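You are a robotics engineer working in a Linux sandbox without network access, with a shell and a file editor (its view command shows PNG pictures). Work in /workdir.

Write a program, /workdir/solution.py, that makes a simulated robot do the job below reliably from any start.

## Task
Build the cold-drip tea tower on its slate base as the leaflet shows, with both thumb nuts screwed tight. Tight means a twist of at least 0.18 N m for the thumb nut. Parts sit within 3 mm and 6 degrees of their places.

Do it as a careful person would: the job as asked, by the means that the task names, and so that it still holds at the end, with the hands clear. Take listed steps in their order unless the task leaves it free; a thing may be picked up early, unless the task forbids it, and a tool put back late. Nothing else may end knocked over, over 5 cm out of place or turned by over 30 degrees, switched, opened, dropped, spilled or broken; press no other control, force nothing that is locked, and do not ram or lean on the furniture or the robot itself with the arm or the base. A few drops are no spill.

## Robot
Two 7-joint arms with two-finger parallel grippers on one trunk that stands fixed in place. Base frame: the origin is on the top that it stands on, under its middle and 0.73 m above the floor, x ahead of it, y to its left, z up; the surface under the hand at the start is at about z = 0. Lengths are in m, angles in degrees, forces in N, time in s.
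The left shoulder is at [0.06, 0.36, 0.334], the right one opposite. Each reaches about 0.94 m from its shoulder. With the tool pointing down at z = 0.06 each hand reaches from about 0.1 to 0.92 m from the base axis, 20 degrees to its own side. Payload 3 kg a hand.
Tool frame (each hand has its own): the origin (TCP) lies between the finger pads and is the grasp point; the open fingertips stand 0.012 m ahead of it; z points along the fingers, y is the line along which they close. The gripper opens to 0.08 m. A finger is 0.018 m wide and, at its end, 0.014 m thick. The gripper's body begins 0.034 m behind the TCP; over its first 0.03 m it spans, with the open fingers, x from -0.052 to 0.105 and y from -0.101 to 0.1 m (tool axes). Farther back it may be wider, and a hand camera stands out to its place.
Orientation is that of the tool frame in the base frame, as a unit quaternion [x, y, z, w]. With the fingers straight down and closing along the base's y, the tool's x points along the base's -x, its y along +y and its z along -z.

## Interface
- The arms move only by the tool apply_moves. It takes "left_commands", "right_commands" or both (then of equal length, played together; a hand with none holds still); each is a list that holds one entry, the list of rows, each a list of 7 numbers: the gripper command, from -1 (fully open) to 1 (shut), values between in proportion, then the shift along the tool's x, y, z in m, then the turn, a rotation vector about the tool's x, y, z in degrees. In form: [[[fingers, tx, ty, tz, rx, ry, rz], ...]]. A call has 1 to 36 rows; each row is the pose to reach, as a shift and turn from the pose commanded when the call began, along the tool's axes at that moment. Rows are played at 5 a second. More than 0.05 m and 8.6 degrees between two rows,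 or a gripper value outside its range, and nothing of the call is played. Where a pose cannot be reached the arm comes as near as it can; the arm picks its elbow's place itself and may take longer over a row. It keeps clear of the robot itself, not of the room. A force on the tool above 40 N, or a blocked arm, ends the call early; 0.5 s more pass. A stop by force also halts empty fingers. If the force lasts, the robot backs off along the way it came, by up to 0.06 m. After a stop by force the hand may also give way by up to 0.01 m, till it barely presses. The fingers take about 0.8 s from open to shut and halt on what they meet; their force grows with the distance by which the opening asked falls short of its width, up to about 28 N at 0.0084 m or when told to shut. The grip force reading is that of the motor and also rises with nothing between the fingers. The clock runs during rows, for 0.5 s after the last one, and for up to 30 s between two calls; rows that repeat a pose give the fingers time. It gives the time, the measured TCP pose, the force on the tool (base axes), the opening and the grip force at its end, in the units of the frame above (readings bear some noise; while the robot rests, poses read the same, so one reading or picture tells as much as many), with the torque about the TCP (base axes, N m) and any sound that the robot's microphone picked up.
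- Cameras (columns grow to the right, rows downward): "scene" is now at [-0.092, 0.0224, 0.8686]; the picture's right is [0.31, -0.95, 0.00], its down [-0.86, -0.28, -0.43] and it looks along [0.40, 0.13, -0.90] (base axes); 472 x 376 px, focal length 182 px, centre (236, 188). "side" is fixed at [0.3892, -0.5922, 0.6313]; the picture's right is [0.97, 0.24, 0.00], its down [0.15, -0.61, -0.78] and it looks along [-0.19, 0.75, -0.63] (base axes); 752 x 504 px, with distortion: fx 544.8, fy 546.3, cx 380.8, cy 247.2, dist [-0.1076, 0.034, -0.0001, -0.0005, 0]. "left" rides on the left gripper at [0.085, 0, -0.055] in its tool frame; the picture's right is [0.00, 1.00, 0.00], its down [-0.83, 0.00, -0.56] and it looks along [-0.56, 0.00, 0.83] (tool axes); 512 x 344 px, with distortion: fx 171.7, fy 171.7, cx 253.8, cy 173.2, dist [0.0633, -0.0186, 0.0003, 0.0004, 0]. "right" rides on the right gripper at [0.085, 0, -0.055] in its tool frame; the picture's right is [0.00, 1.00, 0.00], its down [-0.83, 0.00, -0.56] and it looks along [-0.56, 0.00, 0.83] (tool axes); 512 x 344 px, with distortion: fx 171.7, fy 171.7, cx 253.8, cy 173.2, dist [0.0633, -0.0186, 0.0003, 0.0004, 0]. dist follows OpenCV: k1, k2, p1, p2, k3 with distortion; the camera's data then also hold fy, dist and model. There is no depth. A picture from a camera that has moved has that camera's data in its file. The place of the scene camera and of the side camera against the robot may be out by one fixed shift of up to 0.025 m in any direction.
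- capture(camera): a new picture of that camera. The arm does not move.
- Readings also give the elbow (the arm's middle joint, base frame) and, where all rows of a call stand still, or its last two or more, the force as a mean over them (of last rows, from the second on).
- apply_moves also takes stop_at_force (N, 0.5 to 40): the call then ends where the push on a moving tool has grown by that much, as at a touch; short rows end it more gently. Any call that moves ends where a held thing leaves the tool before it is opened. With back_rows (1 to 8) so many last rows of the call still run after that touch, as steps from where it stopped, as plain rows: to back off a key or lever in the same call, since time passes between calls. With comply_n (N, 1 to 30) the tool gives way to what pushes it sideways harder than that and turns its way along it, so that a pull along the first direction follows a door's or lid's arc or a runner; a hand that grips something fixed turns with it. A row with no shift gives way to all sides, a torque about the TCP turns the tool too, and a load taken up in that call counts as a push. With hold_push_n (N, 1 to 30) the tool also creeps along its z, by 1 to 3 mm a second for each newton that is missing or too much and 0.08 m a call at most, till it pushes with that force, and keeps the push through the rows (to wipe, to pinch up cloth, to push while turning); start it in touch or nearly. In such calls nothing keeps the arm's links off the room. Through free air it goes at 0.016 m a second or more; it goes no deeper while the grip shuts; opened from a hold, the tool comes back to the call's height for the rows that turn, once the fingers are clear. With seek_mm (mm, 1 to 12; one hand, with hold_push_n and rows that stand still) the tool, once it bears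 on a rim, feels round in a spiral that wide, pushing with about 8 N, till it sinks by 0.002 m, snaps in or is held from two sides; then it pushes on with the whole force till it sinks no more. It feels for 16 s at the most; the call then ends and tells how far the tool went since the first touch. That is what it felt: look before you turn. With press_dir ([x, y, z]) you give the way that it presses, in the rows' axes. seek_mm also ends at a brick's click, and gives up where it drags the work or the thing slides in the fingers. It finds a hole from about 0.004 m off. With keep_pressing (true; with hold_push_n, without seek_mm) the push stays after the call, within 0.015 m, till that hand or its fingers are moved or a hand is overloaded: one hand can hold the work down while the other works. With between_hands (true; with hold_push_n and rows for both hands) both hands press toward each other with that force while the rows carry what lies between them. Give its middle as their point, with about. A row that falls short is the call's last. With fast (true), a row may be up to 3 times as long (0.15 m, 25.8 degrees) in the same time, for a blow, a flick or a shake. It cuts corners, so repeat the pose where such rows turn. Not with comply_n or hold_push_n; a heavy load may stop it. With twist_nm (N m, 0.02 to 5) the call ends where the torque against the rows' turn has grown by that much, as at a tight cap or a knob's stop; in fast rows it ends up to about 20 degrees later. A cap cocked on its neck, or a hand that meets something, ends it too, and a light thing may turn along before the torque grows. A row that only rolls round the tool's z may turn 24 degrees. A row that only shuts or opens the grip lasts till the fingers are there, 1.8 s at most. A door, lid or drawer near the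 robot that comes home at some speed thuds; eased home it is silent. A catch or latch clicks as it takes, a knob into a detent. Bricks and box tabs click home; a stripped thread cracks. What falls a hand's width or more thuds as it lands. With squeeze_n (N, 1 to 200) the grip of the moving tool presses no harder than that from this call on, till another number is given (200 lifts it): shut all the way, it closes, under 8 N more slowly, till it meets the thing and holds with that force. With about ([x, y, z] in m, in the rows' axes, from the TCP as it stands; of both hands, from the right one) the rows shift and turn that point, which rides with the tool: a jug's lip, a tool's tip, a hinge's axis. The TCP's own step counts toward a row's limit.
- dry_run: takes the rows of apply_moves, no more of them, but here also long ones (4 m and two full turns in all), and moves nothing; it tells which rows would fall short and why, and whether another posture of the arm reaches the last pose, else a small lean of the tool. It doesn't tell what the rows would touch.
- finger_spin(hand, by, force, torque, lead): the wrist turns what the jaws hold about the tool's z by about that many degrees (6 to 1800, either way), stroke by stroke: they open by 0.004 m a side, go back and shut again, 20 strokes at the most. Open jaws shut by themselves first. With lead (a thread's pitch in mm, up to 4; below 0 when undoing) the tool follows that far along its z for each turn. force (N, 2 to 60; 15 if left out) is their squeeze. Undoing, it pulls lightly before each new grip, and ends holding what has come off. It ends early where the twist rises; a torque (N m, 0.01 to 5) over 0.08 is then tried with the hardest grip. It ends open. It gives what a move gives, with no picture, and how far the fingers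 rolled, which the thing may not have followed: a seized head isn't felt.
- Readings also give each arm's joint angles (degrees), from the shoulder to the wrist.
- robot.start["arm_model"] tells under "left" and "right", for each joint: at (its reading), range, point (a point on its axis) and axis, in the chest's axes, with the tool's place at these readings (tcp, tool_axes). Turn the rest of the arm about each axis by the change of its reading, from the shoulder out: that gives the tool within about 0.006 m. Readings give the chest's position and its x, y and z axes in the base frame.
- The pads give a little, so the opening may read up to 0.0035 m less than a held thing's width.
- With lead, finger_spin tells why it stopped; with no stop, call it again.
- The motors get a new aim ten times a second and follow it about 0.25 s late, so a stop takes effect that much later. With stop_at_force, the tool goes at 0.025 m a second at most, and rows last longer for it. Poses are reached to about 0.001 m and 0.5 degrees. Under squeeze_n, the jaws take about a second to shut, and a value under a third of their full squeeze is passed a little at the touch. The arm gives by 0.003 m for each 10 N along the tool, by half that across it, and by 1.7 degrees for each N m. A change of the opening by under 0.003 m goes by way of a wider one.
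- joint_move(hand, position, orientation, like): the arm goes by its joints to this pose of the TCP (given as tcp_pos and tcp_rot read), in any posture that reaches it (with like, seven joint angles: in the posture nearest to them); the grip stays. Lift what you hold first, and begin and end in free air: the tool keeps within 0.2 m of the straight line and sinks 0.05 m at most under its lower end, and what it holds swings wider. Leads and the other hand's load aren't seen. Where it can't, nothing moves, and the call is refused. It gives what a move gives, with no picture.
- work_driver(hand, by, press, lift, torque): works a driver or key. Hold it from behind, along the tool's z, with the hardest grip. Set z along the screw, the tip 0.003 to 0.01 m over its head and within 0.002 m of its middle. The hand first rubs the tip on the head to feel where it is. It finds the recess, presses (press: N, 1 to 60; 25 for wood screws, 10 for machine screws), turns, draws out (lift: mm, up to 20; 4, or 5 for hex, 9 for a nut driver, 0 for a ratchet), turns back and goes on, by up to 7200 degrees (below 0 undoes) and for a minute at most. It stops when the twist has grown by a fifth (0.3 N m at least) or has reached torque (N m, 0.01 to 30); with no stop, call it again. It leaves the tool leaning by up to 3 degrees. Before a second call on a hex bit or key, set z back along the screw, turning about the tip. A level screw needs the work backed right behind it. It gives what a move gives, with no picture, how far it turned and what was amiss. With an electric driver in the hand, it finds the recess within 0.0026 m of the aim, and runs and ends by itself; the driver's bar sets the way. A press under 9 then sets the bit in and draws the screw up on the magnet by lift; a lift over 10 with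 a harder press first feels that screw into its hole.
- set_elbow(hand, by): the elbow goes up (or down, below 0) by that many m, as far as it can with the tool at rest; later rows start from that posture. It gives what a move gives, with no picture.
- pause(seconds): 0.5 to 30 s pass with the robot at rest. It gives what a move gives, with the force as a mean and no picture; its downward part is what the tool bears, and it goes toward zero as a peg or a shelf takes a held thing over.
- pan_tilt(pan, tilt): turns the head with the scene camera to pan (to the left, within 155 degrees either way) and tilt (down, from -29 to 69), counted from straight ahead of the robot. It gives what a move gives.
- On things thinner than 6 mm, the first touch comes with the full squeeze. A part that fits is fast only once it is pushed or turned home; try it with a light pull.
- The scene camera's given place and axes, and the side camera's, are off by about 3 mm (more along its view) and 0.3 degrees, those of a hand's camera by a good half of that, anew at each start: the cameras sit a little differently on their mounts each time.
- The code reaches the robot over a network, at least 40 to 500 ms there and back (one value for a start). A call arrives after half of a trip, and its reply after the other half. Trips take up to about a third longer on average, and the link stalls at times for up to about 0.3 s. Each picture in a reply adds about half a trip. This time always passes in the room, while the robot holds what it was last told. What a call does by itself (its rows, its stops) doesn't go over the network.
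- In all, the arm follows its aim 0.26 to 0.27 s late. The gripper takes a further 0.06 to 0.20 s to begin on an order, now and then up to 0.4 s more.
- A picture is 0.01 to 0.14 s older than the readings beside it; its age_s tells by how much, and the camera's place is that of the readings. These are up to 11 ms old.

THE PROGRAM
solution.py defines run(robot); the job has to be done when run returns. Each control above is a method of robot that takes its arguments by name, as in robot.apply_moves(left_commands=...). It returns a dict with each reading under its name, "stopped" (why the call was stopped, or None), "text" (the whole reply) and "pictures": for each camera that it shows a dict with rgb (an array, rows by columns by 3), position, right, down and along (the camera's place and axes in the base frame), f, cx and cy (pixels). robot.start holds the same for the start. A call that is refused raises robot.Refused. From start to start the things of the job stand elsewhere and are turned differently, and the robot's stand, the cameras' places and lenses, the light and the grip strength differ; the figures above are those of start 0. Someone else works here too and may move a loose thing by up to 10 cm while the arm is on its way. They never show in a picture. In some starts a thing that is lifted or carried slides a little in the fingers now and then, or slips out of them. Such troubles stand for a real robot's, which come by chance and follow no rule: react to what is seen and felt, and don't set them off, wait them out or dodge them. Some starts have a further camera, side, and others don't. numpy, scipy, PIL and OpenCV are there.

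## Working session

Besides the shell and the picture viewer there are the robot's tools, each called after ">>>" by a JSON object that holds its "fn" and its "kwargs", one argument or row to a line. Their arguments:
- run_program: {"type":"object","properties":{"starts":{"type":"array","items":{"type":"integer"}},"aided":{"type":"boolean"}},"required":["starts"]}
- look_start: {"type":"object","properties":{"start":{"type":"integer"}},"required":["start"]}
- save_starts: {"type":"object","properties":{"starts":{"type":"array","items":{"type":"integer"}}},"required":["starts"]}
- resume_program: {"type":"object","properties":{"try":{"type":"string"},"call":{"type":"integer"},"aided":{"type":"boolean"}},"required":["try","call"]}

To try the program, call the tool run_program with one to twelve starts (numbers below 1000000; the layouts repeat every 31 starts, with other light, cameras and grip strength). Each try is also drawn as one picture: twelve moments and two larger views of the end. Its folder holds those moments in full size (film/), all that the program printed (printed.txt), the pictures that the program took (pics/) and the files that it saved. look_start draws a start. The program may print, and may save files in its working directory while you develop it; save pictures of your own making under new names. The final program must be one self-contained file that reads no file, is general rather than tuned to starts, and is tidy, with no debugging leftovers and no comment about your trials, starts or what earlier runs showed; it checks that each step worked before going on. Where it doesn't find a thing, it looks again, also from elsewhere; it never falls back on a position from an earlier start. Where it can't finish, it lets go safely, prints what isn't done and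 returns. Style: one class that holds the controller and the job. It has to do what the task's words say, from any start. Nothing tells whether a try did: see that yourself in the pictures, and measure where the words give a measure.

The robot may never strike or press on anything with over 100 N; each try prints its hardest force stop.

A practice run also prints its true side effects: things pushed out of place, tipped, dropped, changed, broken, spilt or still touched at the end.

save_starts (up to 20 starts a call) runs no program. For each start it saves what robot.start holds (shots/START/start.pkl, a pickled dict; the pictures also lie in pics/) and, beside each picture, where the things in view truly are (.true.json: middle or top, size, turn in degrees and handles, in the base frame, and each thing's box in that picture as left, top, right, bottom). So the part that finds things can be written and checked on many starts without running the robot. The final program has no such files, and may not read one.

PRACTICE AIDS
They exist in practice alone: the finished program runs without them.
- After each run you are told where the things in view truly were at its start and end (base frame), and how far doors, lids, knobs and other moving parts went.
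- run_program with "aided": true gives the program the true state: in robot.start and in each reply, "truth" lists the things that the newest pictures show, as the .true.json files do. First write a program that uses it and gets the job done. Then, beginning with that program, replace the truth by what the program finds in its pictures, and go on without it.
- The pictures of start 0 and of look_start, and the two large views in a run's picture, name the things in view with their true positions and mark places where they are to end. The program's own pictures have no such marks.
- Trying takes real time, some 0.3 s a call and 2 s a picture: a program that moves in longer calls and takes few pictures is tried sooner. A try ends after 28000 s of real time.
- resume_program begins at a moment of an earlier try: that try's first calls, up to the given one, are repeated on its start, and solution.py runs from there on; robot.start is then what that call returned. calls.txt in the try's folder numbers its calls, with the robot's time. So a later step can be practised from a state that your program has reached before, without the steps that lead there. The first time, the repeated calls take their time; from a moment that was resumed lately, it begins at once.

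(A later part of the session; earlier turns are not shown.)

```bash
cd /workdir && cat src/a_head.py src/b_shapes.py src/c_init.py
```

```text
"""Builds the cold-drip tea tower with two arms and their hand cameras."""
import cv2
import numpy as np
from scipy.spatial.transform import Rotation

HANDS = ("left", "right")
SIDE = {"left": 1.0, "right": -1.0}
SHOULDER = {hand: np.array([0.06, 0.36 * SIDE[hand], 0.334]) for hand in HANDS}
LINKS = np.array([(0, 0, 0), (0, 0, 0), (0, 0, .316), (.0825, 0, 0), (-.0825, 0, .384), (0, 0, 0), (-.088, 0, .207)])
UP = np.array([0.0, 0.0, 1.0])
ALL_ROUND = np.arange(0.0, 360, 10)

# Balls that cover the right arm, and mirrored the left: link, centre in the link's frame, radius.  Link 6 is the tool.
ARM_BALLS = (
    [(0, 0, y, 0, .066) for y in (-.065, .065)]
    + [(2, 0, 0, z, .066) for z in (-.2, -.1)]
    + [(3, 0, y, 0, .068) for y in (-.05, .05)]
    + [(4, 0, 0, z, .07) for z in (-.3, -.22)]
    + [(4, 0, y, z, r) for y, z, r in ((.04, -.14, .06), (.07, -.07, .055), (.075, 0, .062), (0, 0, .062))]
    + [(5, -.088, 0, z, .058) for z in (-.01, .035)]
    + [(6, 0, 0, -.14, .05), (6, 0, .07, -.138, .034), (6, 0, -.07, -.138, .034)]
    + [(6, 0, y, -.098, .032) for y in np.linspace(-.075, .075, 7)]
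    + [(6, 0, y, -.07, .025) for y in np.linspace(-.08, .08, 7)]
    + [(6, x, y, -.044, .01) for x in (-.011, .011) for y in np.linspace(-.092, .092, 14)]
    + [(6, x, y, z, r) for y in (-.018, .018) for x, z, r in ((-.043, -.052, .0115), (-.037, -.072, .022), (-.037, -.095, .022))]
    + [(6, .094, 0, -.068, .022), (6, .065, 0, -.085, .012), (6, .045, 0, -.096, .012)]
)
# Balls of one finger: distance from its pad, place along the tool's z, radius.
FINGER_BALLS = ((.007, .004, .008), (.009, -.006, .009), (.014, -.017, .011), (.015, -.027, .012))
# Convex pieces of one finger as its camera sees them; a corner is (half width, distance from the pad, tool z).
HAND_HULLS = (((.0095, 0, .0125), (.0095, .0145, .0125), (.0095, 0, -.007), (.0095, .0145, -.007)),
              ((.0095, .008, -.005), (.0095, .0145, -.005), (.011, .016, -.028), (.011, .027, -.026)),
              ((.011, .002, -.03), (.011, .027, -.026), (.011, 0, -.038), (.011, .027, -.038)))
PALM_EDGE = np.array([0.018, 0, -0.0365])
MOUNT_SLACK = np.array([.002, .002, .002, .003, .003, .003])
CAMERA = np.array([[0.085, 0, -0.055], [-0.56, 0, 0.83]])
# How far a fit may move a thing that stands on the table, and a little more for what the arm's readings miss.
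FLAT = np.array([.002, .002, 0, 0, 0, .02])
STEADY = np.array([0, 0, .001, .002, .002, 0])
# Where a part feels for its seat, in turn: mm along the tool's x (what its camera judges worst) and y, and a yaw in degrees.
NUDGES = np.array([(0, 0, 0), (1.1, 0, 0), (-1.1, 0, 0), (0, .5, .5), (0, -.5, -.5), (.5, -1.1, .5), (-.5, 1.1, -.5),
                   (2.2, .5, 0), (-2.2, -.5, 0), (-1, -1.2, .5), (1, 1.2, -.5), (2.2, -.9, -.5), (-2.2, .9, .5),
                   (3.3, 0, 0), (-3.3, 0, 0), (0, 2.2, 1), (0, -2.2, -1), (1.6, 2.2, 0), (-1.6, -2.2, 0),
                   (1.6, -2.2, 0), (-1.6, 2.2, 0)]) * (0.001, 0.001, 1)

# Each part in mm: radius, height, lowest place of the fingertips on it, width between the pads.
PARTS = {
    "yoke": (39, 14, 2.5, 13.5), "drip valve": (27, 40, 20, 53.5), "pillar": (13.5, 90, 78, 26),
    "leaf chamber": (29.5, 68, 44, 49), "carafe": (36, 80, 64, 47), "water globe": (36, 74, 63, 51),
    "lid": (28, 27, 13.5, 16.5), "filter": (21, 78, 66, 12.5), "thumb nut": (13.5, 21, 4.5, 26),
}
PARTS = {kind: np.array(sizes) / 1000 for kind, sizes in PARTS.items()}
# The leaflet's steps: the part, its place along the base, and the height of its foot as it enters and at rest.
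STEPS = (
    ("carafe", 0, .024, .020), ("pillar", -.07, .139, .020), ("pillar", .07, .139, .020), ("yoke", 0, .139, .110),
    ("thumb nut", -.07, .139, .131), ("thumb nut", .07, .139, .131), ("leaf chamber", 0, .124, .104),
    ("filter", 0, .172, .109), ("drip valve", 0, .172, .164), ("water globe", 0, .204, .194), ("lid", 0, .268, .261),
)
# Where things are set out on the table, and how far a fallen one can roll.
TABLE, WHOLE_TABLE = (-0.05, 0.68, -0.47, 0.66), (-0.05, 0.77, -0.59, 0.66)
# Where each camera stands to see the whole table: x, y, yaw.
SURVEY = {"left": ((.47, .42, 0), (.25, .45, 0), (.2, .1, -45), (.45, .12, -20)), "right": ((.45, -.2, 0), (.2, -.15, 45))}
LEANS = (0, 15, -15, 25, -25, -30, 35, -35, 45, 50, 55, 60)
LIFT = 0.1
# The nuts: the height of a tight one's foot, the height of the grip on it, and its thread's lead in mm.
NUT_TIGHT, NUT_GRIP, LEAD = 0.124, 0.144, 1.25

# What the cameras see of each thing: a colour and its drums, in mm.  A drum is (x, half length, half width, radius,
# foot, top); a negative radius makes it a hole.
SHAPES = {
    "base": {"grey": [(0, 99.7, 59.8, 0, 0, 20)],
             "brass": [(0, 0, 0, 36.4, 22, 23), (0, 0, 0, -33.6, 22, 23), (-70, 0, 0, 3.7, 20, 138), (70, 0, 0, 3.7, 20, 138)]},
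    "carafe": {"dark": [(0, 0, 0, 23.7, 67.8, 80)]},
    "pillar": {"wood": [(0, 0, 0, 13.3, 1.5, 8.3), (0, 0, 0, 9.6, 8.3, 82.8), (0, 0, 0, 13.3, 82.8, 89.5)]},
    "yoke": {"wood": [(0, 0, 0, 39, 0, 14), (0, 70, 0, 17, 0, 14), (0, 0, 0, -26, 0, 14)]},
    "thumb nut": {"brass": [(0, 0, 0, 9.7, 0, 5.6), (0, 0, 0, 13.4, 5.6, 18.8), (0, 0, 0, 11.6, 18.8, 20.2),
                            (0, 0, 0, 9.5, 20.2, 21.6)]},
    "leaf chamber": {"dark": [(0, 0, 0, 24.9, 65, 68)], "cork": [(0, 0, 0, 29, 20.2, 32.5)]},
    "filter": {"white": [(0, 0, 0, 20.6, 4.3, 7.8)]},
    "drip valve": {"solid": [(0, 0, 0, 20.5, 0, 9.2), (0, 0, 0, 26.9, 9.2, 40.6)]},
    "water globe": {"dark": [(0, 0, 0, 25.7, 64.2, 73.7)]},
    "lid": {"wood": [(0, 0, 0, 22, 0, 8.6), (0, 0, 0, 27.9, 8.6, 12), (0, 0, 0, 8.5, 12, 27)]},
}
# How each thing is told from the rest: the step of the search in mm, the yaws to try, and level loops of
# (colour, share of the loop that shows it, or below 0 that must not, x, half length, half width, radius, height).
SIGNS = {
    "base": (12, range(0, 180, 12), [("grey", .8, 0, 90, 50, 0, 20), ("grey", -.6, 0, 100, 60, 12, 12)]),
    "leaflet": (10, range(-12, 13, 3), [("pale", .9, -88, 0, 205, 0, 14), ("pale", -.8, -106, 0, 205, 0, 0),
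                                        ("pale", .9, -50, 0, 205, 0, 80)]),
    "carafe": (4, [0], [("dark", .8, 0, 0, 0, 22.5, 76), ("dark", -.9, 0, 0, 0, 11, 76), ("green", .3, 0, 0, 0, 23, 71),
                        ("blue", -.4, 0, 0, 0, 23, 71), ("wood", -.5, 0, 0, 0, 22.5, 76)]),
    "pillar": (5, [0], [("wood", .9, 0, 0, 0, 9, 88), ("wood", .9, 0, 0, 0, 4, 60), ("wood", .9, 0, 0, 0, 4, 30),
                        ("wood", .9, 0, 0, 0, 8, 5), ("wood", -.9, 0, 0, 0, 21, 88), ("wood", -.9, 0, 0, 0, 26, 5)]),
    "yoke": (7, range(0, 180, 12), [("wood", .9, 0, 0, 0, 32.5, 12), ("wood", -.8, 0, 0, 0, 10, 7),
                                    ("wood", .9, -62, 16, 0, 8, 12), ("wood", .9, 62, 16, 0, 8, 12),
                                    ("wood", -.6, 0, 50, 0, 52, 7)]),
    "thumb nut": (5, [0], [("brass", .9, 0, 0, 0, 3, 15), ("brass", .9, 0, 0, 0, 9.5, 15), ("brass", -.3, 0, 0, 0, 24, 12),
                           ("table", .7, 0, 0, 0, 24, 12)]),
    "leaf chamber": (4, [0], [("dark", .7, 0, 0, 0, 23.5, 66), ("cork", .5, 0, 0, 0, 27.5, 27), ("cork", -.8, 0, 0, 0, 39, 27),
                              ("wood", -.4, 0, 0, 0, 23.5, 66), ("grey", -.6, 0, 0, 0, 20, 40), ("wood", -.4, 0, 0, 0, 10, 27)]),
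    "filter": (6, [0], [("white", .8, 0, 0, 0, 15, 5), ("white", -.6, 0, 0, 0, 29, 3)]),
    "drip valve": (6, [0], [("grey", .8, 0, 0, 0, 21, 40), ("grey", .8, 0, 0, 0, 9, 40), ("grey", -.6, 0, 0, 0, 36, 38),
                            ("solid", .9, 0, 0, 0, 21, 14)]),
    "water globe": (4, [0], [("dark", .7, 0, 0, 0, 24.5, 71), ("dark", -.9, 0, 0, 0, 12, 71), ("blue", .25, 0, 0, 0, 25, 68),
                             ("green", -.6, 0, 0, 0, 25, 68), ("wood", -.5, 0, 0, 0, 24.5, 71)]),
    "lid": (6, [0], [("wood", .9, 0, 0, 0, 22, 11), ("wood", .9, 0, 0, 0, 9, 11), ("wood", -.6, 0, 0, 0, 38, 9)]),
}

# The tilts at which a fallen part comes to rest; for each, in mm, the height of its middle and the grip's place on its axis.
# A lid that is let go at its least tilt tips upright by itself.
RESTS = {
    "carafe": {90: (36, 79)}, "pillar": {90: (13.5, 88)}, "thumb nut": {90: (13.5, 17), 180: (10.5, 12)},
    "filter": {101: (14, 74)}, "water globe": {58: (36, 78)}, "leaf chamber": {76: (32, 62), 90: (29.5, 62), 180: (34, 6)},
    "drip valve": {47: (28.5, 32), 90: (27, 30), 180: (20, 14)}, "lid": {62: (27.5, 10), 142: (16, 10), 180: (13.5, 10)},
}
# How fallen parts look, by kind and tilt.  A last number tilts a loop.
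SHAPES.update({
    ("carafe", 90): {"green": [(0, 0, 0, 24, 68, 77.5)]},
    **{("leaf chamber", tilt): {"cork": SHAPES["leaf chamber"]["cork"]} for tilt in RESTS["leaf chamber"]},
    ("filter", 101): {"pale": [(0, 0, 0, 20.6, 1, 7), (0, 0, 0, 2.3, 7, 67), (0, 0, 0, 6.2, 67, 78)]},
})
SIGNS.update({
    ("carafe", 90): (5, range(0, 360, 15), [("green", .6, 33, 0, 0, 23.5, 36, 90), ("green", -.6, 12, 0, 20, 1, 36),
                                            ("dark", .4, -38, 0, 0, 29, 36, 90)]),
    ("pillar", 90): (7, range(0, 180, 12), [("wood", .9, 0, 36, 0, 4, 13), ("wood", -.5, 0, 40, 0, 22, 10),
                                            ("table", .7, 0, 40, 0, 22, 10)]),
    **{("leaf chamber", tilt): (4, range(0, 360, 12), [
        ("cork", .7, -8, 0, 0, 27.5, 30, tilt), ("cork", -.5, 20, 6, 12, 4, 40), ("wood", -1, -8, 0, 0, 27.5, 30, tilt),
        ("edge", .7, 33, 0, 0, 24, 30 + rise, tilt), ("edge", .7, -31, 0, 0, 22, 30 - rise / 2, tilt),
        ("edge", -.9, -51, 0, 18, 3, 30)]) for tilt, rise in ((76, 10), (90, 0))},
    ("leaf chamber", 180): (4, [0], [("cork", .7, 0, 0, 0, 27.5, 43), ("cork", -.8, 0, 0, 0, 39, 43), ("edge", .7, 0, 0, 0, 23, 66),
                                     ("wood", -.6, 0, 0, 0, 12, 43), ("grey", -.6, 0, 0, 0, 20, 40)]),
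    ("drip valve", 90): (6, [0], [("solid", .9, 0, 0, 0, 17, 35), ("brass", .2, 0, 0, 0, 14, 45), ("grey", .3, 0, 0, 0, 17, 40),
                                  ("solid", -.7, 0, 0, 0, 46, 27)]),
    ("filter", 101): (5, range(0, 360, 10), [("pale", .8, -33, 0, 0, 13, 20, 101), ("pale", .7, 32, 0, 0, 3, 8),
                                             ("pale", .5, 0, 22, 0, 1, 14), ("table", .8, 10, 18, 0, 15, 10),
                                             ("pale", -.4, -33, 0, 0, 32, 20)]),
    ("water globe", 58): (5, range(0, 360, 15), [("blue", .6, 26, 0, 0, 25.5, 52, 58), ("blue", -.6, -5, 0, 0, 12, 33),
                                                 ("table", .6, 0, 0, 0, 55, 30)]),
})


class TeaTower:
    def __init__(self, robot):
        self.robot = robot
        self.state = dict(robot.start)
        self.limits = np.radians(robot.start["arm_model"]["left"]["range"])
        self.order = {hand: self.pose(hand) for hand in HANDS}
        self.opening = {hand: 0.08 for hand in HANDS}
        self.load = {hand: None for hand in HANDS}
        self.mount = {hand: np.zeros(6) for hand in HANDS}
        self.leaflet = None
        self.base = None
        self.loose = []
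        self.built = []
        self.held = None
        self.barred = []
        self.decoys = []
        self.upset = set()
```

```bash
cd /workdir && cat src/d_motion.py
```

```text
    # ------------------------------------------------------------------ kinematics

    @staticmethod
    def turn(axis, angle):
        """Rotation matrices about y or z, for any array of angles in radians."""
        c, s = np.cos(angle), np.sin(angle)
        o, l = np.zeros_like(c), np.ones_like(c)
        rows = (c, -s, o, s, c, o, o, o, l) if axis == "z" else (c, o, s, o, l, o, -s, o, c)
        return np.stack(rows, -1).reshape(np.shape(angle) + (3, 3))

    def attitude(self, yaw, lean=0.0):
        """The tool pointing down, turned by yaw; a positive lean raises its camera."""
        yaw, lean = np.broadcast_arrays(np.radians(yaw), np.radians(lean))
        return self.turn("z", yaw) @ self.turn("y", np.pi + lean)

    @staticmethod
    def yaw_and_lean(rot):
        return np.degrees(np.arctan2(-rot[0, 1], rot[1, 1])), np.degrees(np.arctan2(rot[2, 0], -rot[2, 2]))

    @staticmethod
    def bearing(hand, point):
        offset = np.asarray(point)[..., :2] - SHOULDER[hand][:2]
        return np.degrees(np.arctan2(offset[..., 1], offset[..., 0]))

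    def twist(self, hand, point, yaw):
        """The yaw counted from the arm's own direction, within the range of the last joint."""
        middle = -45 * SIDE[hand]
        return (yaw - self.bearing(hand, point) - middle + 180) % 360 - 180 + middle

    def frames(self, hand, joints):
        """Origins (n, 7, 3) and axes (n, 7, 3, 3) of the links for n postures."""
        origin = np.tile(SHOULDER[hand], (len(joints), 1))
        axes = np.tile(np.eye(3), (len(joints), 1, 1))
        origins, rotations = [], []
        for i, link in enumerate(LINKS):
            origin = origin + axes @ link
            axes = axes @ (self.turn("y", joints[:, i]) if i % 2 else self.turn("z", -SIDE[hand] * joints[:, i]))
            origins.append(origin)
            rotations.append(axes)
        return np.stack(origins, 1), np.stack(rotations, 1)

    def solve(self, hand, joints, points, rots, rounds):
        """The postures nearest to the given ones that reach the poses, and their room to the joint limits."""
        low, high = self.limits.T
        for _ in range(rounds + 1):
            origins, axes = self.frames(hand, joints)
            spin = -SIDE[hand] * axes[:, :, :, 2]
            spin[:, 1::2] = axes[:, 1::2, :, 1]
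            jacobian = np.concatenate([np.cross(spin, origins[:, 6:] - origins), 0.3 * spin], 2)
            error = np.hstack([points - origins[:, 6],
                               0.3 * Rotation.from_matrix(rots @ axes[:, 6].transpose(0, 2, 1)).as_rotvec()])
            for _ in range(2):
                square = jacobian.transpose(0, 2, 1) @ jacobian + 1e-5 * np.eye(6)
                step = (jacobian @ np.linalg.solve(square, error[..., None]))[..., 0]
                held = ((joints <= low) & (step < 0)) | ((joints >= high) & (step > 0))
                if not held.any():
                    break
                jacobian[held] = 0
            joints = np.clip(joints + step / np.maximum(1, np.abs(step).max(1, keepdims=True) / 0.4), low, high)
        room = np.degrees(np.minimum(joints - low, high - joints))
        room[:, 3] = np.minimum(room[:, 3], np.degrees(joints[:, 3]) - 40)
        return joints, np.where(np.linalg.norm(error, axis=1) < 0.002, room.min(1), -90.0)

    def posture(self, hand, points, yaws, leans):
        """Elbow-up postures for the poses, and their room to the joint limits in degrees."""
        seed = np.tile([0.0, 10, 0, 130, 0, 40, 0], (len(points), 1))
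        seed[:, 0] = -SIDE[hand] * self.bearing(hand, points)
        seed[:, 6] = SIDE[hand] * self.twist(hand, points, yaws)
        rots = self.attitude(yaws, leans)
        joints, room = self.solve(hand, np.radians(seed), points, rots, 14)
        for who, point, rot in self.barred:
            room[(who == hand) & (np.linalg.norm((points - point)[:, :2], axis=1) < 0.03) & ((rots * rot).sum((1, 2)) > 2.9)] = -90
        return joints, room

    # ------------------------------------------------------------------ clearance

    def balls(self, hand, joints, opening, load=None):
        """Centres (n, m, 3) and radii (m) of the balls that cover the arm and its load."""
        rows = ARM_BALLS + [(6, 0, s * (opening / 2 + y), z, r) for s in (-1, 1) for y, z, r in FINGER_BALLS]
        rows = np.vstack([np.multiply(rows, (1, 1, -SIDE[hand], 1, 1)), *((6, *ball) for ball in load or [])])
        origins, axes = self.frames(hand, joints)
        link = rows[:, 0].astype(int)
        return origins[:, link] + np.einsum("nmij,mj->nmi", axes[:, link], rows[:, 1:4]), rows[:, 4]

    @staticmethod
    def distance(points, solids):
        """Distance from points to the nearest upright solid (x, y, yaw, half x, half y, rounding, foot, top)."""
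        nearest = np.full(points.shape[:-1], np.inf)
        for x, y, yaw, half_x, half_y, rounding, foot, top in solids:
            dx, dy = points[..., 0] - x, points[..., 1] - y
            if half_x or half_y:
                c, s = np.cos(np.radians(yaw)), np.sin(np.radians(yaw))
                dx, dy = np.abs(c * dx + s * dy) - half_x, np.abs(c * dy - s * dx) - half_y
                across = np.hypot(np.maximum(dx, 0), np.maximum(dy, 0)) + np.minimum(np.maximum(dx, dy), 0) - rounding
            else:
                across = np.hypot(dx, dy) - rounding
            along = np.maximum(foot - points[..., 2], points[..., 2] - top)
            outside = np.hypot(np.maximum(across, 0), np.maximum(along, 0))
            nearest = np.minimum(nearest, outside + np.minimum(np.maximum(across, along), 0))
        return nearest

    @staticmethod
    def stand():
        """The mast and the arms' feet, with the room that the robot keeps round them."""
        solids = [(0, 0, 0, 0, 0, .055, 0, .09), (-.02, 0, 0, .09, .03, 0, .08, .11)]
        solids += [(-0.15 * (z + .075), 0, 0, 0, 0, .025 if z < .34 else .008, z, z + .05) for z in np.arange(.1, .8, .05)]
        for x, y, _ in SHOULDER.values():
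            solids += [(x, y, 0, 0, 0, .064, 0, .3), (x - .085, y, 0, .07, .095, 0, 0, .03), (x - .07, y, 0, .07, .07, 0, 0, .13),
                       (x, y, 0, 0, 0, .096, .03, .14), (x, y, 0, 0, 0, .072, 0, .06)]
        return solids

    def robot_solids(self, hand, other_joints=None):
        """The stand and the other arm."""
        other = HANDS[hand == "left"]
        centres, radii = self.balls(other, self.joints(other)[None] if other_joints is None else other_joints, 0.08)
        return self.stand() + [(x, y, 0, 0, 0, r, z - .8 * r, z + .8 * r) for (x, y, z), r in zip(centres[0], radii) if r > .024]

    def clearance(self, hand, joints, solids, opening, load=None):
        """For each posture, the gap between the moving arm and the solids, the table or its own shoulder."""
        centres, radii = self.balls(hand, joints, opening, load)
        arm, fingers = slice(len(ARM_BALLS)), slice(len(ARM_BALLS), len(ARM_BALLS) + 2 * len(FINGER_BALLS))
        gaps = self.distance(centres[:, 4:], solids) - radii[4:]
        table = centres[:, arm, 2] - radii[arm]
        own = np.linalg.norm(centres[:, 8:, None] - centres[:, None, :4], axis=3) - radii[8:, None] - radii[:4] + 0.03
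        # The robot keeps its fingers further from its stand than the rest of the hand.
        kept = 0.5 * (self.distance(centres[:, fingers], self.stand()) - radii[fingers])
        return np.hstack([gaps, table, own.min(2), kept]).min(1)

    # ------------------------------------------------------------------ moving

    def call(self, control, **arguments):
        reply = getattr(self.robot, control)(**arguments)
        self.state.update(reply)
        return reply

    def pose(self, hand):
        return np.array(self.state[hand + "_tcp_pos"]), Rotation.from_quat(self.state[hand + "_tcp_rot"]).as_matrix()

    def joints(self, hand):
        return np.radians(self.state[hand + "_joint angles"])

    def play(self, hand, poses, **options):
        """Moves the tool through the poses, one row each; returns why it was stopped, or None.

        Rows count from the pose last ordered, which the arm meets only to about a millimetre, so that pose is kept.
        """
        grip = float(np.clip(1 - self.opening[hand] / 0.04, -1, 1))
        for first in range(0, len(poses), 36):
            point, rot = self.order[hand]
            part = poses[first:first + 36]
            rows = [[grip, *(rot.T @ (p - point)).tolist(), *Rotation.from_matrix(rot.T @ r).as_rotvec(degrees=True).tolist()]
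                    for p, r in part]
            stopped = self.call("apply_moves", **{hand + "_commands": [rows]}, **options)["stopped"]
            miss = self.gap(self.pose(hand), part[-1])
            self.order[hand] = self.pose(hand) if stopped or miss > 0.0025 or "comply_n" in options else part[-1]
            self.check_grip(hand)
            if stopped or miss > 0.008:
                return stopped or "not there"
        return None

    @staticmethod
    def gap(a, b):
        """How far apart two poses are, with a turn counted as the way of a point 0.1 m off its axis."""
        return max(np.linalg.norm(a[0] - b[0]), 0.1 * Rotation.from_matrix(a[1].T @ b[1]).magnitude())

    def check_grip(self, hand):
        """Notices a part that has left the fingers."""
        if self.held and self.held["hand"] == hand:
            part = self.held["part"]
            if self.state[hand + "_gripper_force"] < 3 or self.state[hand + "_grip_width"] < self.held["plan"]["hold"][2] - 0.006:
                self.load[hand] = self.held = None
                self.lose(part, "slipped out of the fingers")

    def line(self, start, end, step):
        """Poses along a straight line, no more than step apart."""
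        turn = Rotation.from_matrix(start[1].T @ end[1]).as_rotvec()
        count = int(max(np.linalg.norm(end[0] - start[0]) / step, np.linalg.norm(turn) / 0.1) + 0.999) or 1
        return [(start[0] + (end[0] - start[0]) * t, start[1] @ Rotation.from_rotvec(turn * t).as_matrix())
                for t in np.arange(1, count + 1) / count]

    def slide(self, hand, point, rot=None, step=0.02, **options):
        end = np.array(point, float), self.order[hand][1] if rot is None else rot
        return self.play(hand, self.line(self.order[hand], end, step), **options)

    def within_reach(self, hand, way):
        """Pushes rows of (radius, bearing, height, twist, lean) out or in till the wrist can follow."""
        way = way.copy()
        twist, lean = np.radians(way[:, 3]), np.radians(way[:, 4])
        out = np.sin(lean) * np.cos(twist)
        flat = np.sqrt(1 - out ** 2)
        rise = way[:, 2] + 0.207 * np.cos(lean) + 0.088 * out * np.cos(lean) / flat - 0.334
        aside = (0.207 + 0.088 * out / flat) * np.sin(lean) * np.sin(twist)
        near, far = (np.sqrt(np.maximum(reach ** 2 - rise ** 2 - aside ** 2, 0.01)) for reach in (0.24, 0.69))
        offset = 0.207 * out - 0.088 * flat
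        way[:, 0] = np.clip(way[:, 0], near - offset, far - offset)
        return way

    def polar(self, hand, point, yaw, lean):
        radius = np.linalg.norm(point[:2] - SHOULDER[hand][:2])
        return np.array([radius, self.bearing(hand, point), point[2], self.twist(hand, point, yaw), lean])

    def sweep(self, hand, corners, step):
        """Poses along arcs round the shoulder through the corners, easing into each."""
        ways = []
        for a, b in zip(corners, corners[1:]):
            change = b - a
            length = np.linalg.norm([change[0], np.radians(change[1]) * max(a[0], b[0]), change[2]])
            angle = np.hypot(change[1] + change[3], change[4])
            if length > 1e-4 or angle > 0.1:
                count = int(1.2 * max(length / step, angle / 7.5)) + 2
                t = np.arange(1, count + 1) / count
                ways.append(a + np.outer(t - 0.19 * np.sin(2 * np.pi * t) / (2 * np.pi), change))
        way = np.vstack(ways) if ways else corners[-1][None]
        way[:-1] = self.within_reach(hand, way[:-1])
        bearing = np.radians(way[:, 1])
        points = np.column_stack([SHOULDER[hand][0] + way[:, 0] * np.cos(bearing),
                                  SHOULDER[hand][1] + way[:, 0] * np.sin(bearing), way[:, 2]])
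        return list(zip(points, self.attitude(way[:, 1] + way[:, 3], way[:, 4])))

    def follow(self, hand, joints, poses):
        """The postures that the arm is expected to pass, or None where it could not follow."""
        passed, least = [], None
        for point, rot in poses:
            joints, room = self.solve(hand, joints.reshape(1, 7), point[None], rot[None], 3)
            least = np.clip(room[0] - 3, -60, 0) if least is None else least
            if room[0] < least:
                return None
            passed.append(joints[0])
        return np.array(passed)

    def route(self, hand, point, yaw, lean, solids):
        """The lowest way over everything to the pose; failing that, the one with the widest gap."""
        start = self.polar(hand, self.order[hand][0], *self.yaw_and_lean(self.order[hand][1]))
        end = self.polar(hand, point, yaw, lean)
        step = 0.028 if self.load[hand] else 0.04
        best, widest = None, -np.inf
        heights = [z for z in np.arange(0.1, 0.5, 0.04) if z > min(start[2], end[2])]
        for radius, height in [(None, None)] + [(radius, z) for radius in (None, 0.33, 0.5, 0.62) for z in heights]:
            corners = [start, end]
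            if height is not None:
                over = np.array(corners)
                over[:, 2] = np.maximum(height, over[:, 2])
                middle = [] if radius is None else [np.array([radius, *corner[1:]]) for corner in over]
                corners = [start, *self.within_reach(hand, np.array([over[0], *middle, over[1]])), end]
            poses = [self.order[hand]]
            for pose in self.sweep(hand, corners, step):
                poses += self.line(poses[-1], pose, 0.044) if self.apart(poses[-1], pose) else [pose]
            joints = self.follow(hand, self.joints(hand), poses)
            if joints is None:
                continue
            gaps = self.clearance(hand, joints, solids, self.opening[hand], self.load[hand])
            points = np.array([p for p, _ in poses])
            away = np.minimum(np.linalg.norm(points - points[0], axis=1) * 0.3 + gaps[0],
                              np.linalg.norm(points - points[-1], axis=1) * 0.3 + gaps[-1])
            tight = gaps < np.minimum(0.025, away - 0.002)
            if not tight.any():
                return poses[1:]
            if gaps[tight].min() > max(widest, min(0.002, gaps[0] - 0.003)):
                best, widest = poses[1:], gaps[tight].min()
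        return best

    @staticmethod
    def apart(a, b):
        return np.linalg.norm(a[0] - b[0]) > 0.045 or Rotation.from_matrix(a[1].T @ b[1]).magnitude() > 0.14
```

```bash
cd /workdir && cat src/e_vision.py
```

```text
    # ------------------------------------------------------------------ pictures

    def project(self, view, points, mount=None):
        """Pixels of points in the base frame, allowing for how the camera sits on its mount."""
        mount = self.mount[view["hand"]] if mount is None else mount
        axes = cv2.Rodrigues(mount[3:])[0] @ np.array([view["right"], view["down"], view["along"]])
        local = (points @ axes.T - (axes @ view["position"] + mount[:3])).astype(points.dtype)
        depth = np.maximum(local[..., 2], 1e-4)
        x, y = local[..., 0] / depth, local[..., 1] / depth
        k1, k2, p1, p2, _ = map(float, view["dist"])
        square = np.minimum(x * x + y * y, 4.4)
        scale = 1 + square * (k1 + k2 * square) + 2 * np.clip(p1 * y + p2 * x, -0.01, 0.01)
        return np.stack([(x * scale + p2 * square) * view["f"] + view["cx"] - 0.5,
                         (y * scale + p1 * square) * view["fy"] + view["cy"] - 0.5], -1)

    @staticmethod
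    def sample(image, pixels):
        """The image's values at an (n, m, 2) array of pixels; zero outside it."""
        return cv2.remap(image, np.clip(pixels, -9, 9999).astype(np.float32), None, cv2.INTER_LINEAR)

    def develop(self, hand, picture, tool, opening):
        """Adds to a picture what the hand leaves free of it and how well each pixel matches each colour."""
        view = dict(picture, hand=hand, tool=tool, rgb=picture["rgb"].astype(np.float32))
        free = np.ones(view["rgb"].shape[:2], np.float32)
        for corners in HAND_HULLS:
            for side in (-1, 1):
                local = np.array([(x * half, side * (y + opening / 2), z) for half, y, z in corners for x in (-1, 1)])
                pixels = self.project(view, tool[0] + local @ tool[1].T)
                cv2.fillConvexPoly(free, cv2.convexHull(np.round(pixels).astype(np.int32)), 0)
        free[int(self.project(view, tool[0] + tool[1] @ PALM_EDGE)[1]):] = 0
        view["free"] = cv2.erode(free, np.ones((3, 3)), borderValue=0)

        logs = np.log(cv2.GaussianBlur(view["rgb"], (0, 0), 0.6) + 6)
        tints = np.dstack([logs[..., 0] - logs[..., 1], logs[..., 2] - logs[..., 1], logs.mean(2)])
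        spots = self.project(view, np.stack(np.meshgrid(np.arange(0, .56, .005), np.arange(-.42, .62, .005), 0.0), -1)[:, :, 0])
        ground = self.sample(tints, spots)[self.sample(view["free"], spots) > 0.9]
        ground = ground if len(ground) > 200 else tints[free > 0]
        greenish = ground[(ground[:, 0] < -0.03) & (ground[:, 1] < -0.06)]
        tints -= np.median(greenish if len(greenish) > 50 else ground, axis=0)
        groove = cv2.morphologyEx(tints[..., 2], cv2.MORPH_BLACKHAT, np.ones((23, 23)))
        bare = (np.abs(tints[..., 0] - 0.01) < 0.06) & (np.abs(tints[..., 1] + 0.06) < 0.12) & (groove < 0.2) & (free > 0)
        bare = cv2.erode(bare.astype(np.float32), np.ones((3, 3)))[..., None]
        table = cv2.stackBlur(bare * tints, (61, 61)) / (cv2.stackBlur(bare, (61, 61))[..., None] + 0.01)
        red, blue, light = np.moveaxis(tints - table, 2, 0)

        def above(values, low, high):
            return np.clip((values - low) / (high - low), 0, 1)

        neutral = above(blue + 0.5 * red, 0.07, 0.15) * above(red, -0.03, 0.03) * above(red, 0.27, 0.2)
        colours = {
            "wood": above(red, 0.15, 0.3) * above(red + 0.5 * blue, 0.04, 0.14),
            "brass": above(blue, -0.12, -0.3) * above(red, 0.06, 0.14) * above(red + 0.5 * blue, 0.22, 0.12),
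            "cork": above(red, 0.07, 0.15) * above(blue, 0.06, 0) * above(blue, -0.45, -0.3) * above(red, 0.42, 0.32),
            "green": above(red, -0.06, -0.2) * above(blue, 0.04, -0.02),
            "blue": above(blue - red, 0.12, 0.3) * above(red, 0.03, -0.03) * above(blue, 0.02, 0.1),
            "grey": neutral * above(light, 0.1, -0.1),
            "white": neutral * above(light, 0, 0.2),
            "pale": above(red, 0.04, 0.09) * above(red, 0.3, 0.22) * above(blue, -0.06, 0),
            "dark": above(groove, 0.1, 0.6),
            "edge": above(cv2.morphologyEx(tints[..., 2], cv2.MORPH_GRADIENT, np.ones((3, 3))), 0.05, 0.16),
            "table": above(np.abs(red), 0.11, 0.06) * above(blue, 0.1, 0.05) * above(blue, -0.3, -0.2),
        }
        colours["solid"] = np.maximum(colours["grey"], np.maximum(colours["brass"], above(light, -0.7, -1.1)))
        view["colours"] = {name: (image * view["free"]).astype(np.float32) for name, image in colours.items()}
        return view

    def likeness(self, loops, views, spots):
        """How much the pictures look like a thing's loops at each of the spots (x, y, yaw)."""
        cos, sin = (f(np.radians(spots[:, 2:])).astype(np.float32) for f in (np.cos, np.sin))
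        product, shown = np.ones((len(views), len(spots))), np.ones((len(views), len(spots)))
        for colour, share, *sizes in loops:
            x, half_x, half_y, radius, height = np.array(sizes[:5]) / 1000
            loop = self.loop(0, half_x, half_y, radius, int(6 + 250 * (radius + half_x + half_y)))
            loop = (loop @ self.turn("y", np.radians(sum(sizes[5:]))).T + (x, 0, height)).astype(np.float32)
            points = np.empty((len(spots), len(loop), 3), np.float32)
            points[..., 0] = spots[:, :1] + cos * loop[:, 0] - sin * loop[:, 1]
            points[..., 1] = spots[:, 1:2] + sin * loop[:, 0] + cos * loop[:, 1]
            points[..., 2] = loop[:, 2]
            for i, view in enumerate(views):
                pixels = self.project(view, points)
                free = self.sample(view["free"], pixels).sum(1)
                mean = self.sample(view["colours"][colour], pixels).sum(1) / (free + 1e-3)
                product[i] *= np.clip(mean / share + (share < 0), 0.04, 1)
                shown[i] = np.minimum(shown[i], (free / len(loop)) ** 2)
        return (np.sqrt(product) * shown).sum(0) / (shown.sum(0) + 0.15)

    def search(self, signs, views, window, avoid=(), count=1):
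        """The likeliest spots for a thing in a window (left, right, low y, high y), as (likeness, spot)."""
        step, yaws, loops = signs
        step /= 1000
        grid = np.stack(np.meshgrid(np.arange(window[0], window[1], step), np.arange(window[2], window[3], step), yaws), -1)
        spots = grid.reshape(-1, 3)
        spots = spots[self.distance(spots * (1, 1, 0) + 0.005 * UP, avoid) > 0.008]
        if not len(spots):
            return []
        # The first loop alone weeds out most spots.
        for tested in (loops[:1], loops):
            scores = np.concatenate([self.likeness(tested, views, part) for part in np.array_split(spots, len(spots) // 3000 + 1)])
            kept = scores >= min(0.25, 0.9 * scores.max())
            spots, scores = spots[kept], scores[kept]
        fine = np.linspace(-1, 1, 7)
        nudges = np.stack(np.meshgrid(fine * step, fine * step, fine * (yaws[1] - yaws[0]) if yaws[1:] else 0), -1).reshape(-1, 3)
        found = []
        for _ in range(count + 3):
            near = spots[np.argmax(scores)] + nudges
            values = self.likeness(loops, views, near)
            spot = np.average(near, axis=0, weights=np.exp(60 * (values - values.max())))
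            found.append((values.max(), spot))
            scores[np.linalg.norm(spots[:, :2] - spot[:2], axis=1) < 0.027] = 0
        return sorted(found, key=lambda item: -item[0])[:count]

    # ------------------------------------------------------------------ outlines

    @staticmethod
    def loop(x, half_x, half_y, radius, count):
        """Evenly spaced points round a rectangle with rounded corners, in the plane z = 0."""
        angle = np.linspace(0.001, 2 * np.pi + 0.001, 241)
        normal = np.column_stack([np.cos(angle), np.sin(angle), 0 * angle])
        path = np.sign(normal) * (half_x, half_y, 0) + radius * normal + (x, 0, 0)
        length = np.r_[0, np.cumsum(np.linalg.norm(np.diff(path, axis=0), axis=1))]
        return np.column_stack([np.interp((np.arange(count) + 0.3) / count * length[-1], length, c) for c in path.T])

    @staticmethod
    def covered(drums, eye, points, before=False):
        """Whether the rays from the eye through the points meet the drums; with before, ahead of the points."""
        feet, tops = drums[:, 4], drums[:, 5]
        levels = np.concatenate([feet + 1e-6, tops - 1e-6, np.arange(feet.min() + 1e-4, tops.max(), 0.0025)])
        rays = points - eye
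        # Each ray is tried at those levels, and where it passes nearest to the axis.
        shares = np.column_stack([(levels - eye[2]) / rays[:, 2:], -rays[:, :2] @ eye[:2] / (rays[:, :2] ** 2).sum(1)])
        xs, ys, zs = (eye[i] + rays[:, i:i + 1] * shares for i in range(3))
        inside = np.zeros(shares.shape, bool)
        for x, half_x, half_y, radius, foot, top in drums[np.argsort(drums[:, 3] < 0, kind="stable")]:
            span = (zs > foot) & (zs < top)
            gap = np.hypot(np.maximum(np.abs(xs[span] - x) - half_x, 0), np.maximum(np.abs(ys[span]) - half_y, 0))
            inside[span] = inside[span] | (gap <= radius) if radius >= 0 else inside[span] & (gap > -radius)
        return (inside & (shares < (0.992 if before else np.inf))).any(1)

    def outline(self, drums, eye):
        """Points on the outline of the drums as seen from the eye, and their outward directions."""
        points, tangents = [], []
        for x, half_x, half_y, radius, foot, top in drums:
            radius = abs(radius)
            rim = self.loop(x, half_x, half_y, radius, int(30 + 1500 * radius + 1000 * (half_x + half_y)))
            along = np.roll(rim, 1, axis=0) - np.roll(rim, -1, axis=0)
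            for z in (foot, top):
                points.append(rim + z * UP)
                tangents.append(along)
            away = np.hypot(eye[0] - x, eye[1])
            if away > radius and not half_x:
                heights = np.arange(foot + 0.002, top, 0.003)
                for angle in np.arctan2(eye[1], eye[0] - x) + np.arccos(radius / away) * np.array([-1, 1]):
                    points.append(np.outer(heights, UP) + (x + radius * np.cos(angle), radius * np.sin(angle), 0))
                    tangents.append(np.tile(UP, (len(heights), 1)))
        points = np.vstack(points)
        across = np.cross(np.vstack(tangents), points - eye)
        across /= np.linalg.norm(across, axis=1, keepdims=True)
        sign = self.covered(drums, eye, points - 3e-4 * across) * 1.0 - self.covered(drums, eye, points + 3e-4 * across)
        return points[sign != 0], (across * sign[:, None])[sign != 0]

    def edges(self, shape, place, view, reach):
        """For the outline of a shape at a place: its points, the edge pixels found near them, normals and weights."""
        steps = np.arange(-reach - 3, reach + 3.1, 0.5)
        eye = place[1].T @ (view["position"] - place[0])
        found = [np.zeros((0, 8))]
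        for colour, drums in shape.items():
            points, across = self.outline(np.array(drums) / 1000, eye)
            # The slate's lower edges are lost in its shadow.
            shown = (points[:, 2] > 0.019) | (colour != "grey")
            for other in shape:
                if other not in (colour, "dark"):
                    shown &= ~self.covered(np.array(shape[other]) / 1000, eye, points, before=True)
            if not shown.any():
                continue
            points, across = points[shown], across[shown]
            pixels = self.project(view, place[0] + points @ place[1].T)
            normals = self.project(view, place[0] + (points + 1e-4 * across) @ place[1].T) - pixels
            normals /= np.linalg.norm(normals, axis=1, keepdims=True) + 1e-9
            lines = pixels[:, None] + steps[:, None] * normals[:, None]
            rgb, match, free = (self.sample(image, lines) for image in (view["rgb"], view["colours"][colour], view["free"]))
            slope = np.linalg.norm(rgb[:, 4:-2] - rgb[:, 2:-4], axis=2) / (rgb.mean((1, 2))[:, None] + 30)
            gate = np.clip(match[:, :-6] - match[:, 6:], 0, 1) * (np.minimum(free[:, :-6], free[:, 6:]) > 0.9)
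            offsets = steps[3:-3]
            best = np.argmax(np.minimum(slope, 0.5) * gate * np.exp(-0.5 * (offsets / reach) ** 2), axis=1)
            offset = offsets[best]
            for _ in range(3):
                pull = slope ** 3 * np.exp(-0.5 * ((offsets - offset[:, None]) / 0.9) ** 2) + 1e-12
                offset = pull @ offsets / pull.sum(1)
            each = np.arange(len(best))
            weight = np.minimum(2 * gate[each, best], 1) * np.minimum(slope[each, best] / 0.15, 1)
            seen = free[:, len(steps) // 2] > 0.9
            found.append(np.column_stack([points, pixels + offset[:, None] * normals, normals, weight])[seen])
        return np.vstack(found)

    def fit(self, shape, place, views, slack, reaches=(5, 2.5, 2), pivot=np.zeros(3), level=False, calibrate=False):
        """Moves a shape, within the slack of each of its six freedoms, till its outline lies on the pictures' edges.

        Returns the place and the share of the outline that was met.  The freedoms count along the shape's own axes,
        or with level along the base frame's.  With calibrate, the cameras' mounts move too.
        """
        spread = np.concatenate([slack, [0.5, 0.5], np.tile(MOUNT_SLACK, 2) * calibrate])
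        change = np.zeros(len(spread))

        def shifted(change):
            shift, spin = change[:6].reshape(2, 3) @ (place[1] if level else np.eye(3))
            turn = cv2.Rodrigues(spin)[0]
            return self.joined(place, (shift + pivot - turn @ pivot, turn))

        def misses(change, edges):
            origin, axes = shifted(change)
            parts = []
            for view, edge in zip(views, edges):
                i = HANDS.index(view["hand"])
                pixels = self.project(view, origin + edge[:, :3] @ axes.T, self.mount[view["hand"]] + change[8 + 6 * i:14 + 6 * i])
                parts.append(((edge[:, 3:5] - pixels) * edge[:, 5:7]).sum(1) - change[6 + i])
            return np.concatenate(parts)

        loose = np.flatnonzero(spread)
        mounts = dict(self.mount)
        for reach in reaches:
            self.mount = {hand: mounts[hand] + change[8 + 6 * i:14 + 6 * i] for i, hand in enumerate(HANDS)}
            edges = [self.edges(shape, shifted(change), view, reach) for view in views]
            self.mount = mounts
            weights = np.concatenate([edge[:, 7] for edge in edges])
            miss = misses(change, edges)
            slopes = np.column_stack([miss - misses(change + 0.01 * spread * (np.arange(len(spread)) == i), edges)
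                                      for i in loose]) * 100
            step = np.zeros(len(loose))
            for width in np.geomspace(reach, 0.35 * reach, 5):
                trust = weights / (1 + ((miss - slopes @ step) / width) ** 2) ** 2
                step = np.linalg.solve((slopes.T * trust) @ slopes + np.eye(len(loose)),
                                       (slopes.T * trust) @ miss - change[loose] / spread[loose])
            change[loose] += step * spread[loose]
        self.mount = {hand: mounts[hand] + change[8 + 6 * i:14 + 6 * i] for i, hand in enumerate(HANDS)}
        met = weights * (np.abs(miss - slopes @ step) < 1)
        return shifted(change), met.sum() / max(len(met), 30)
```

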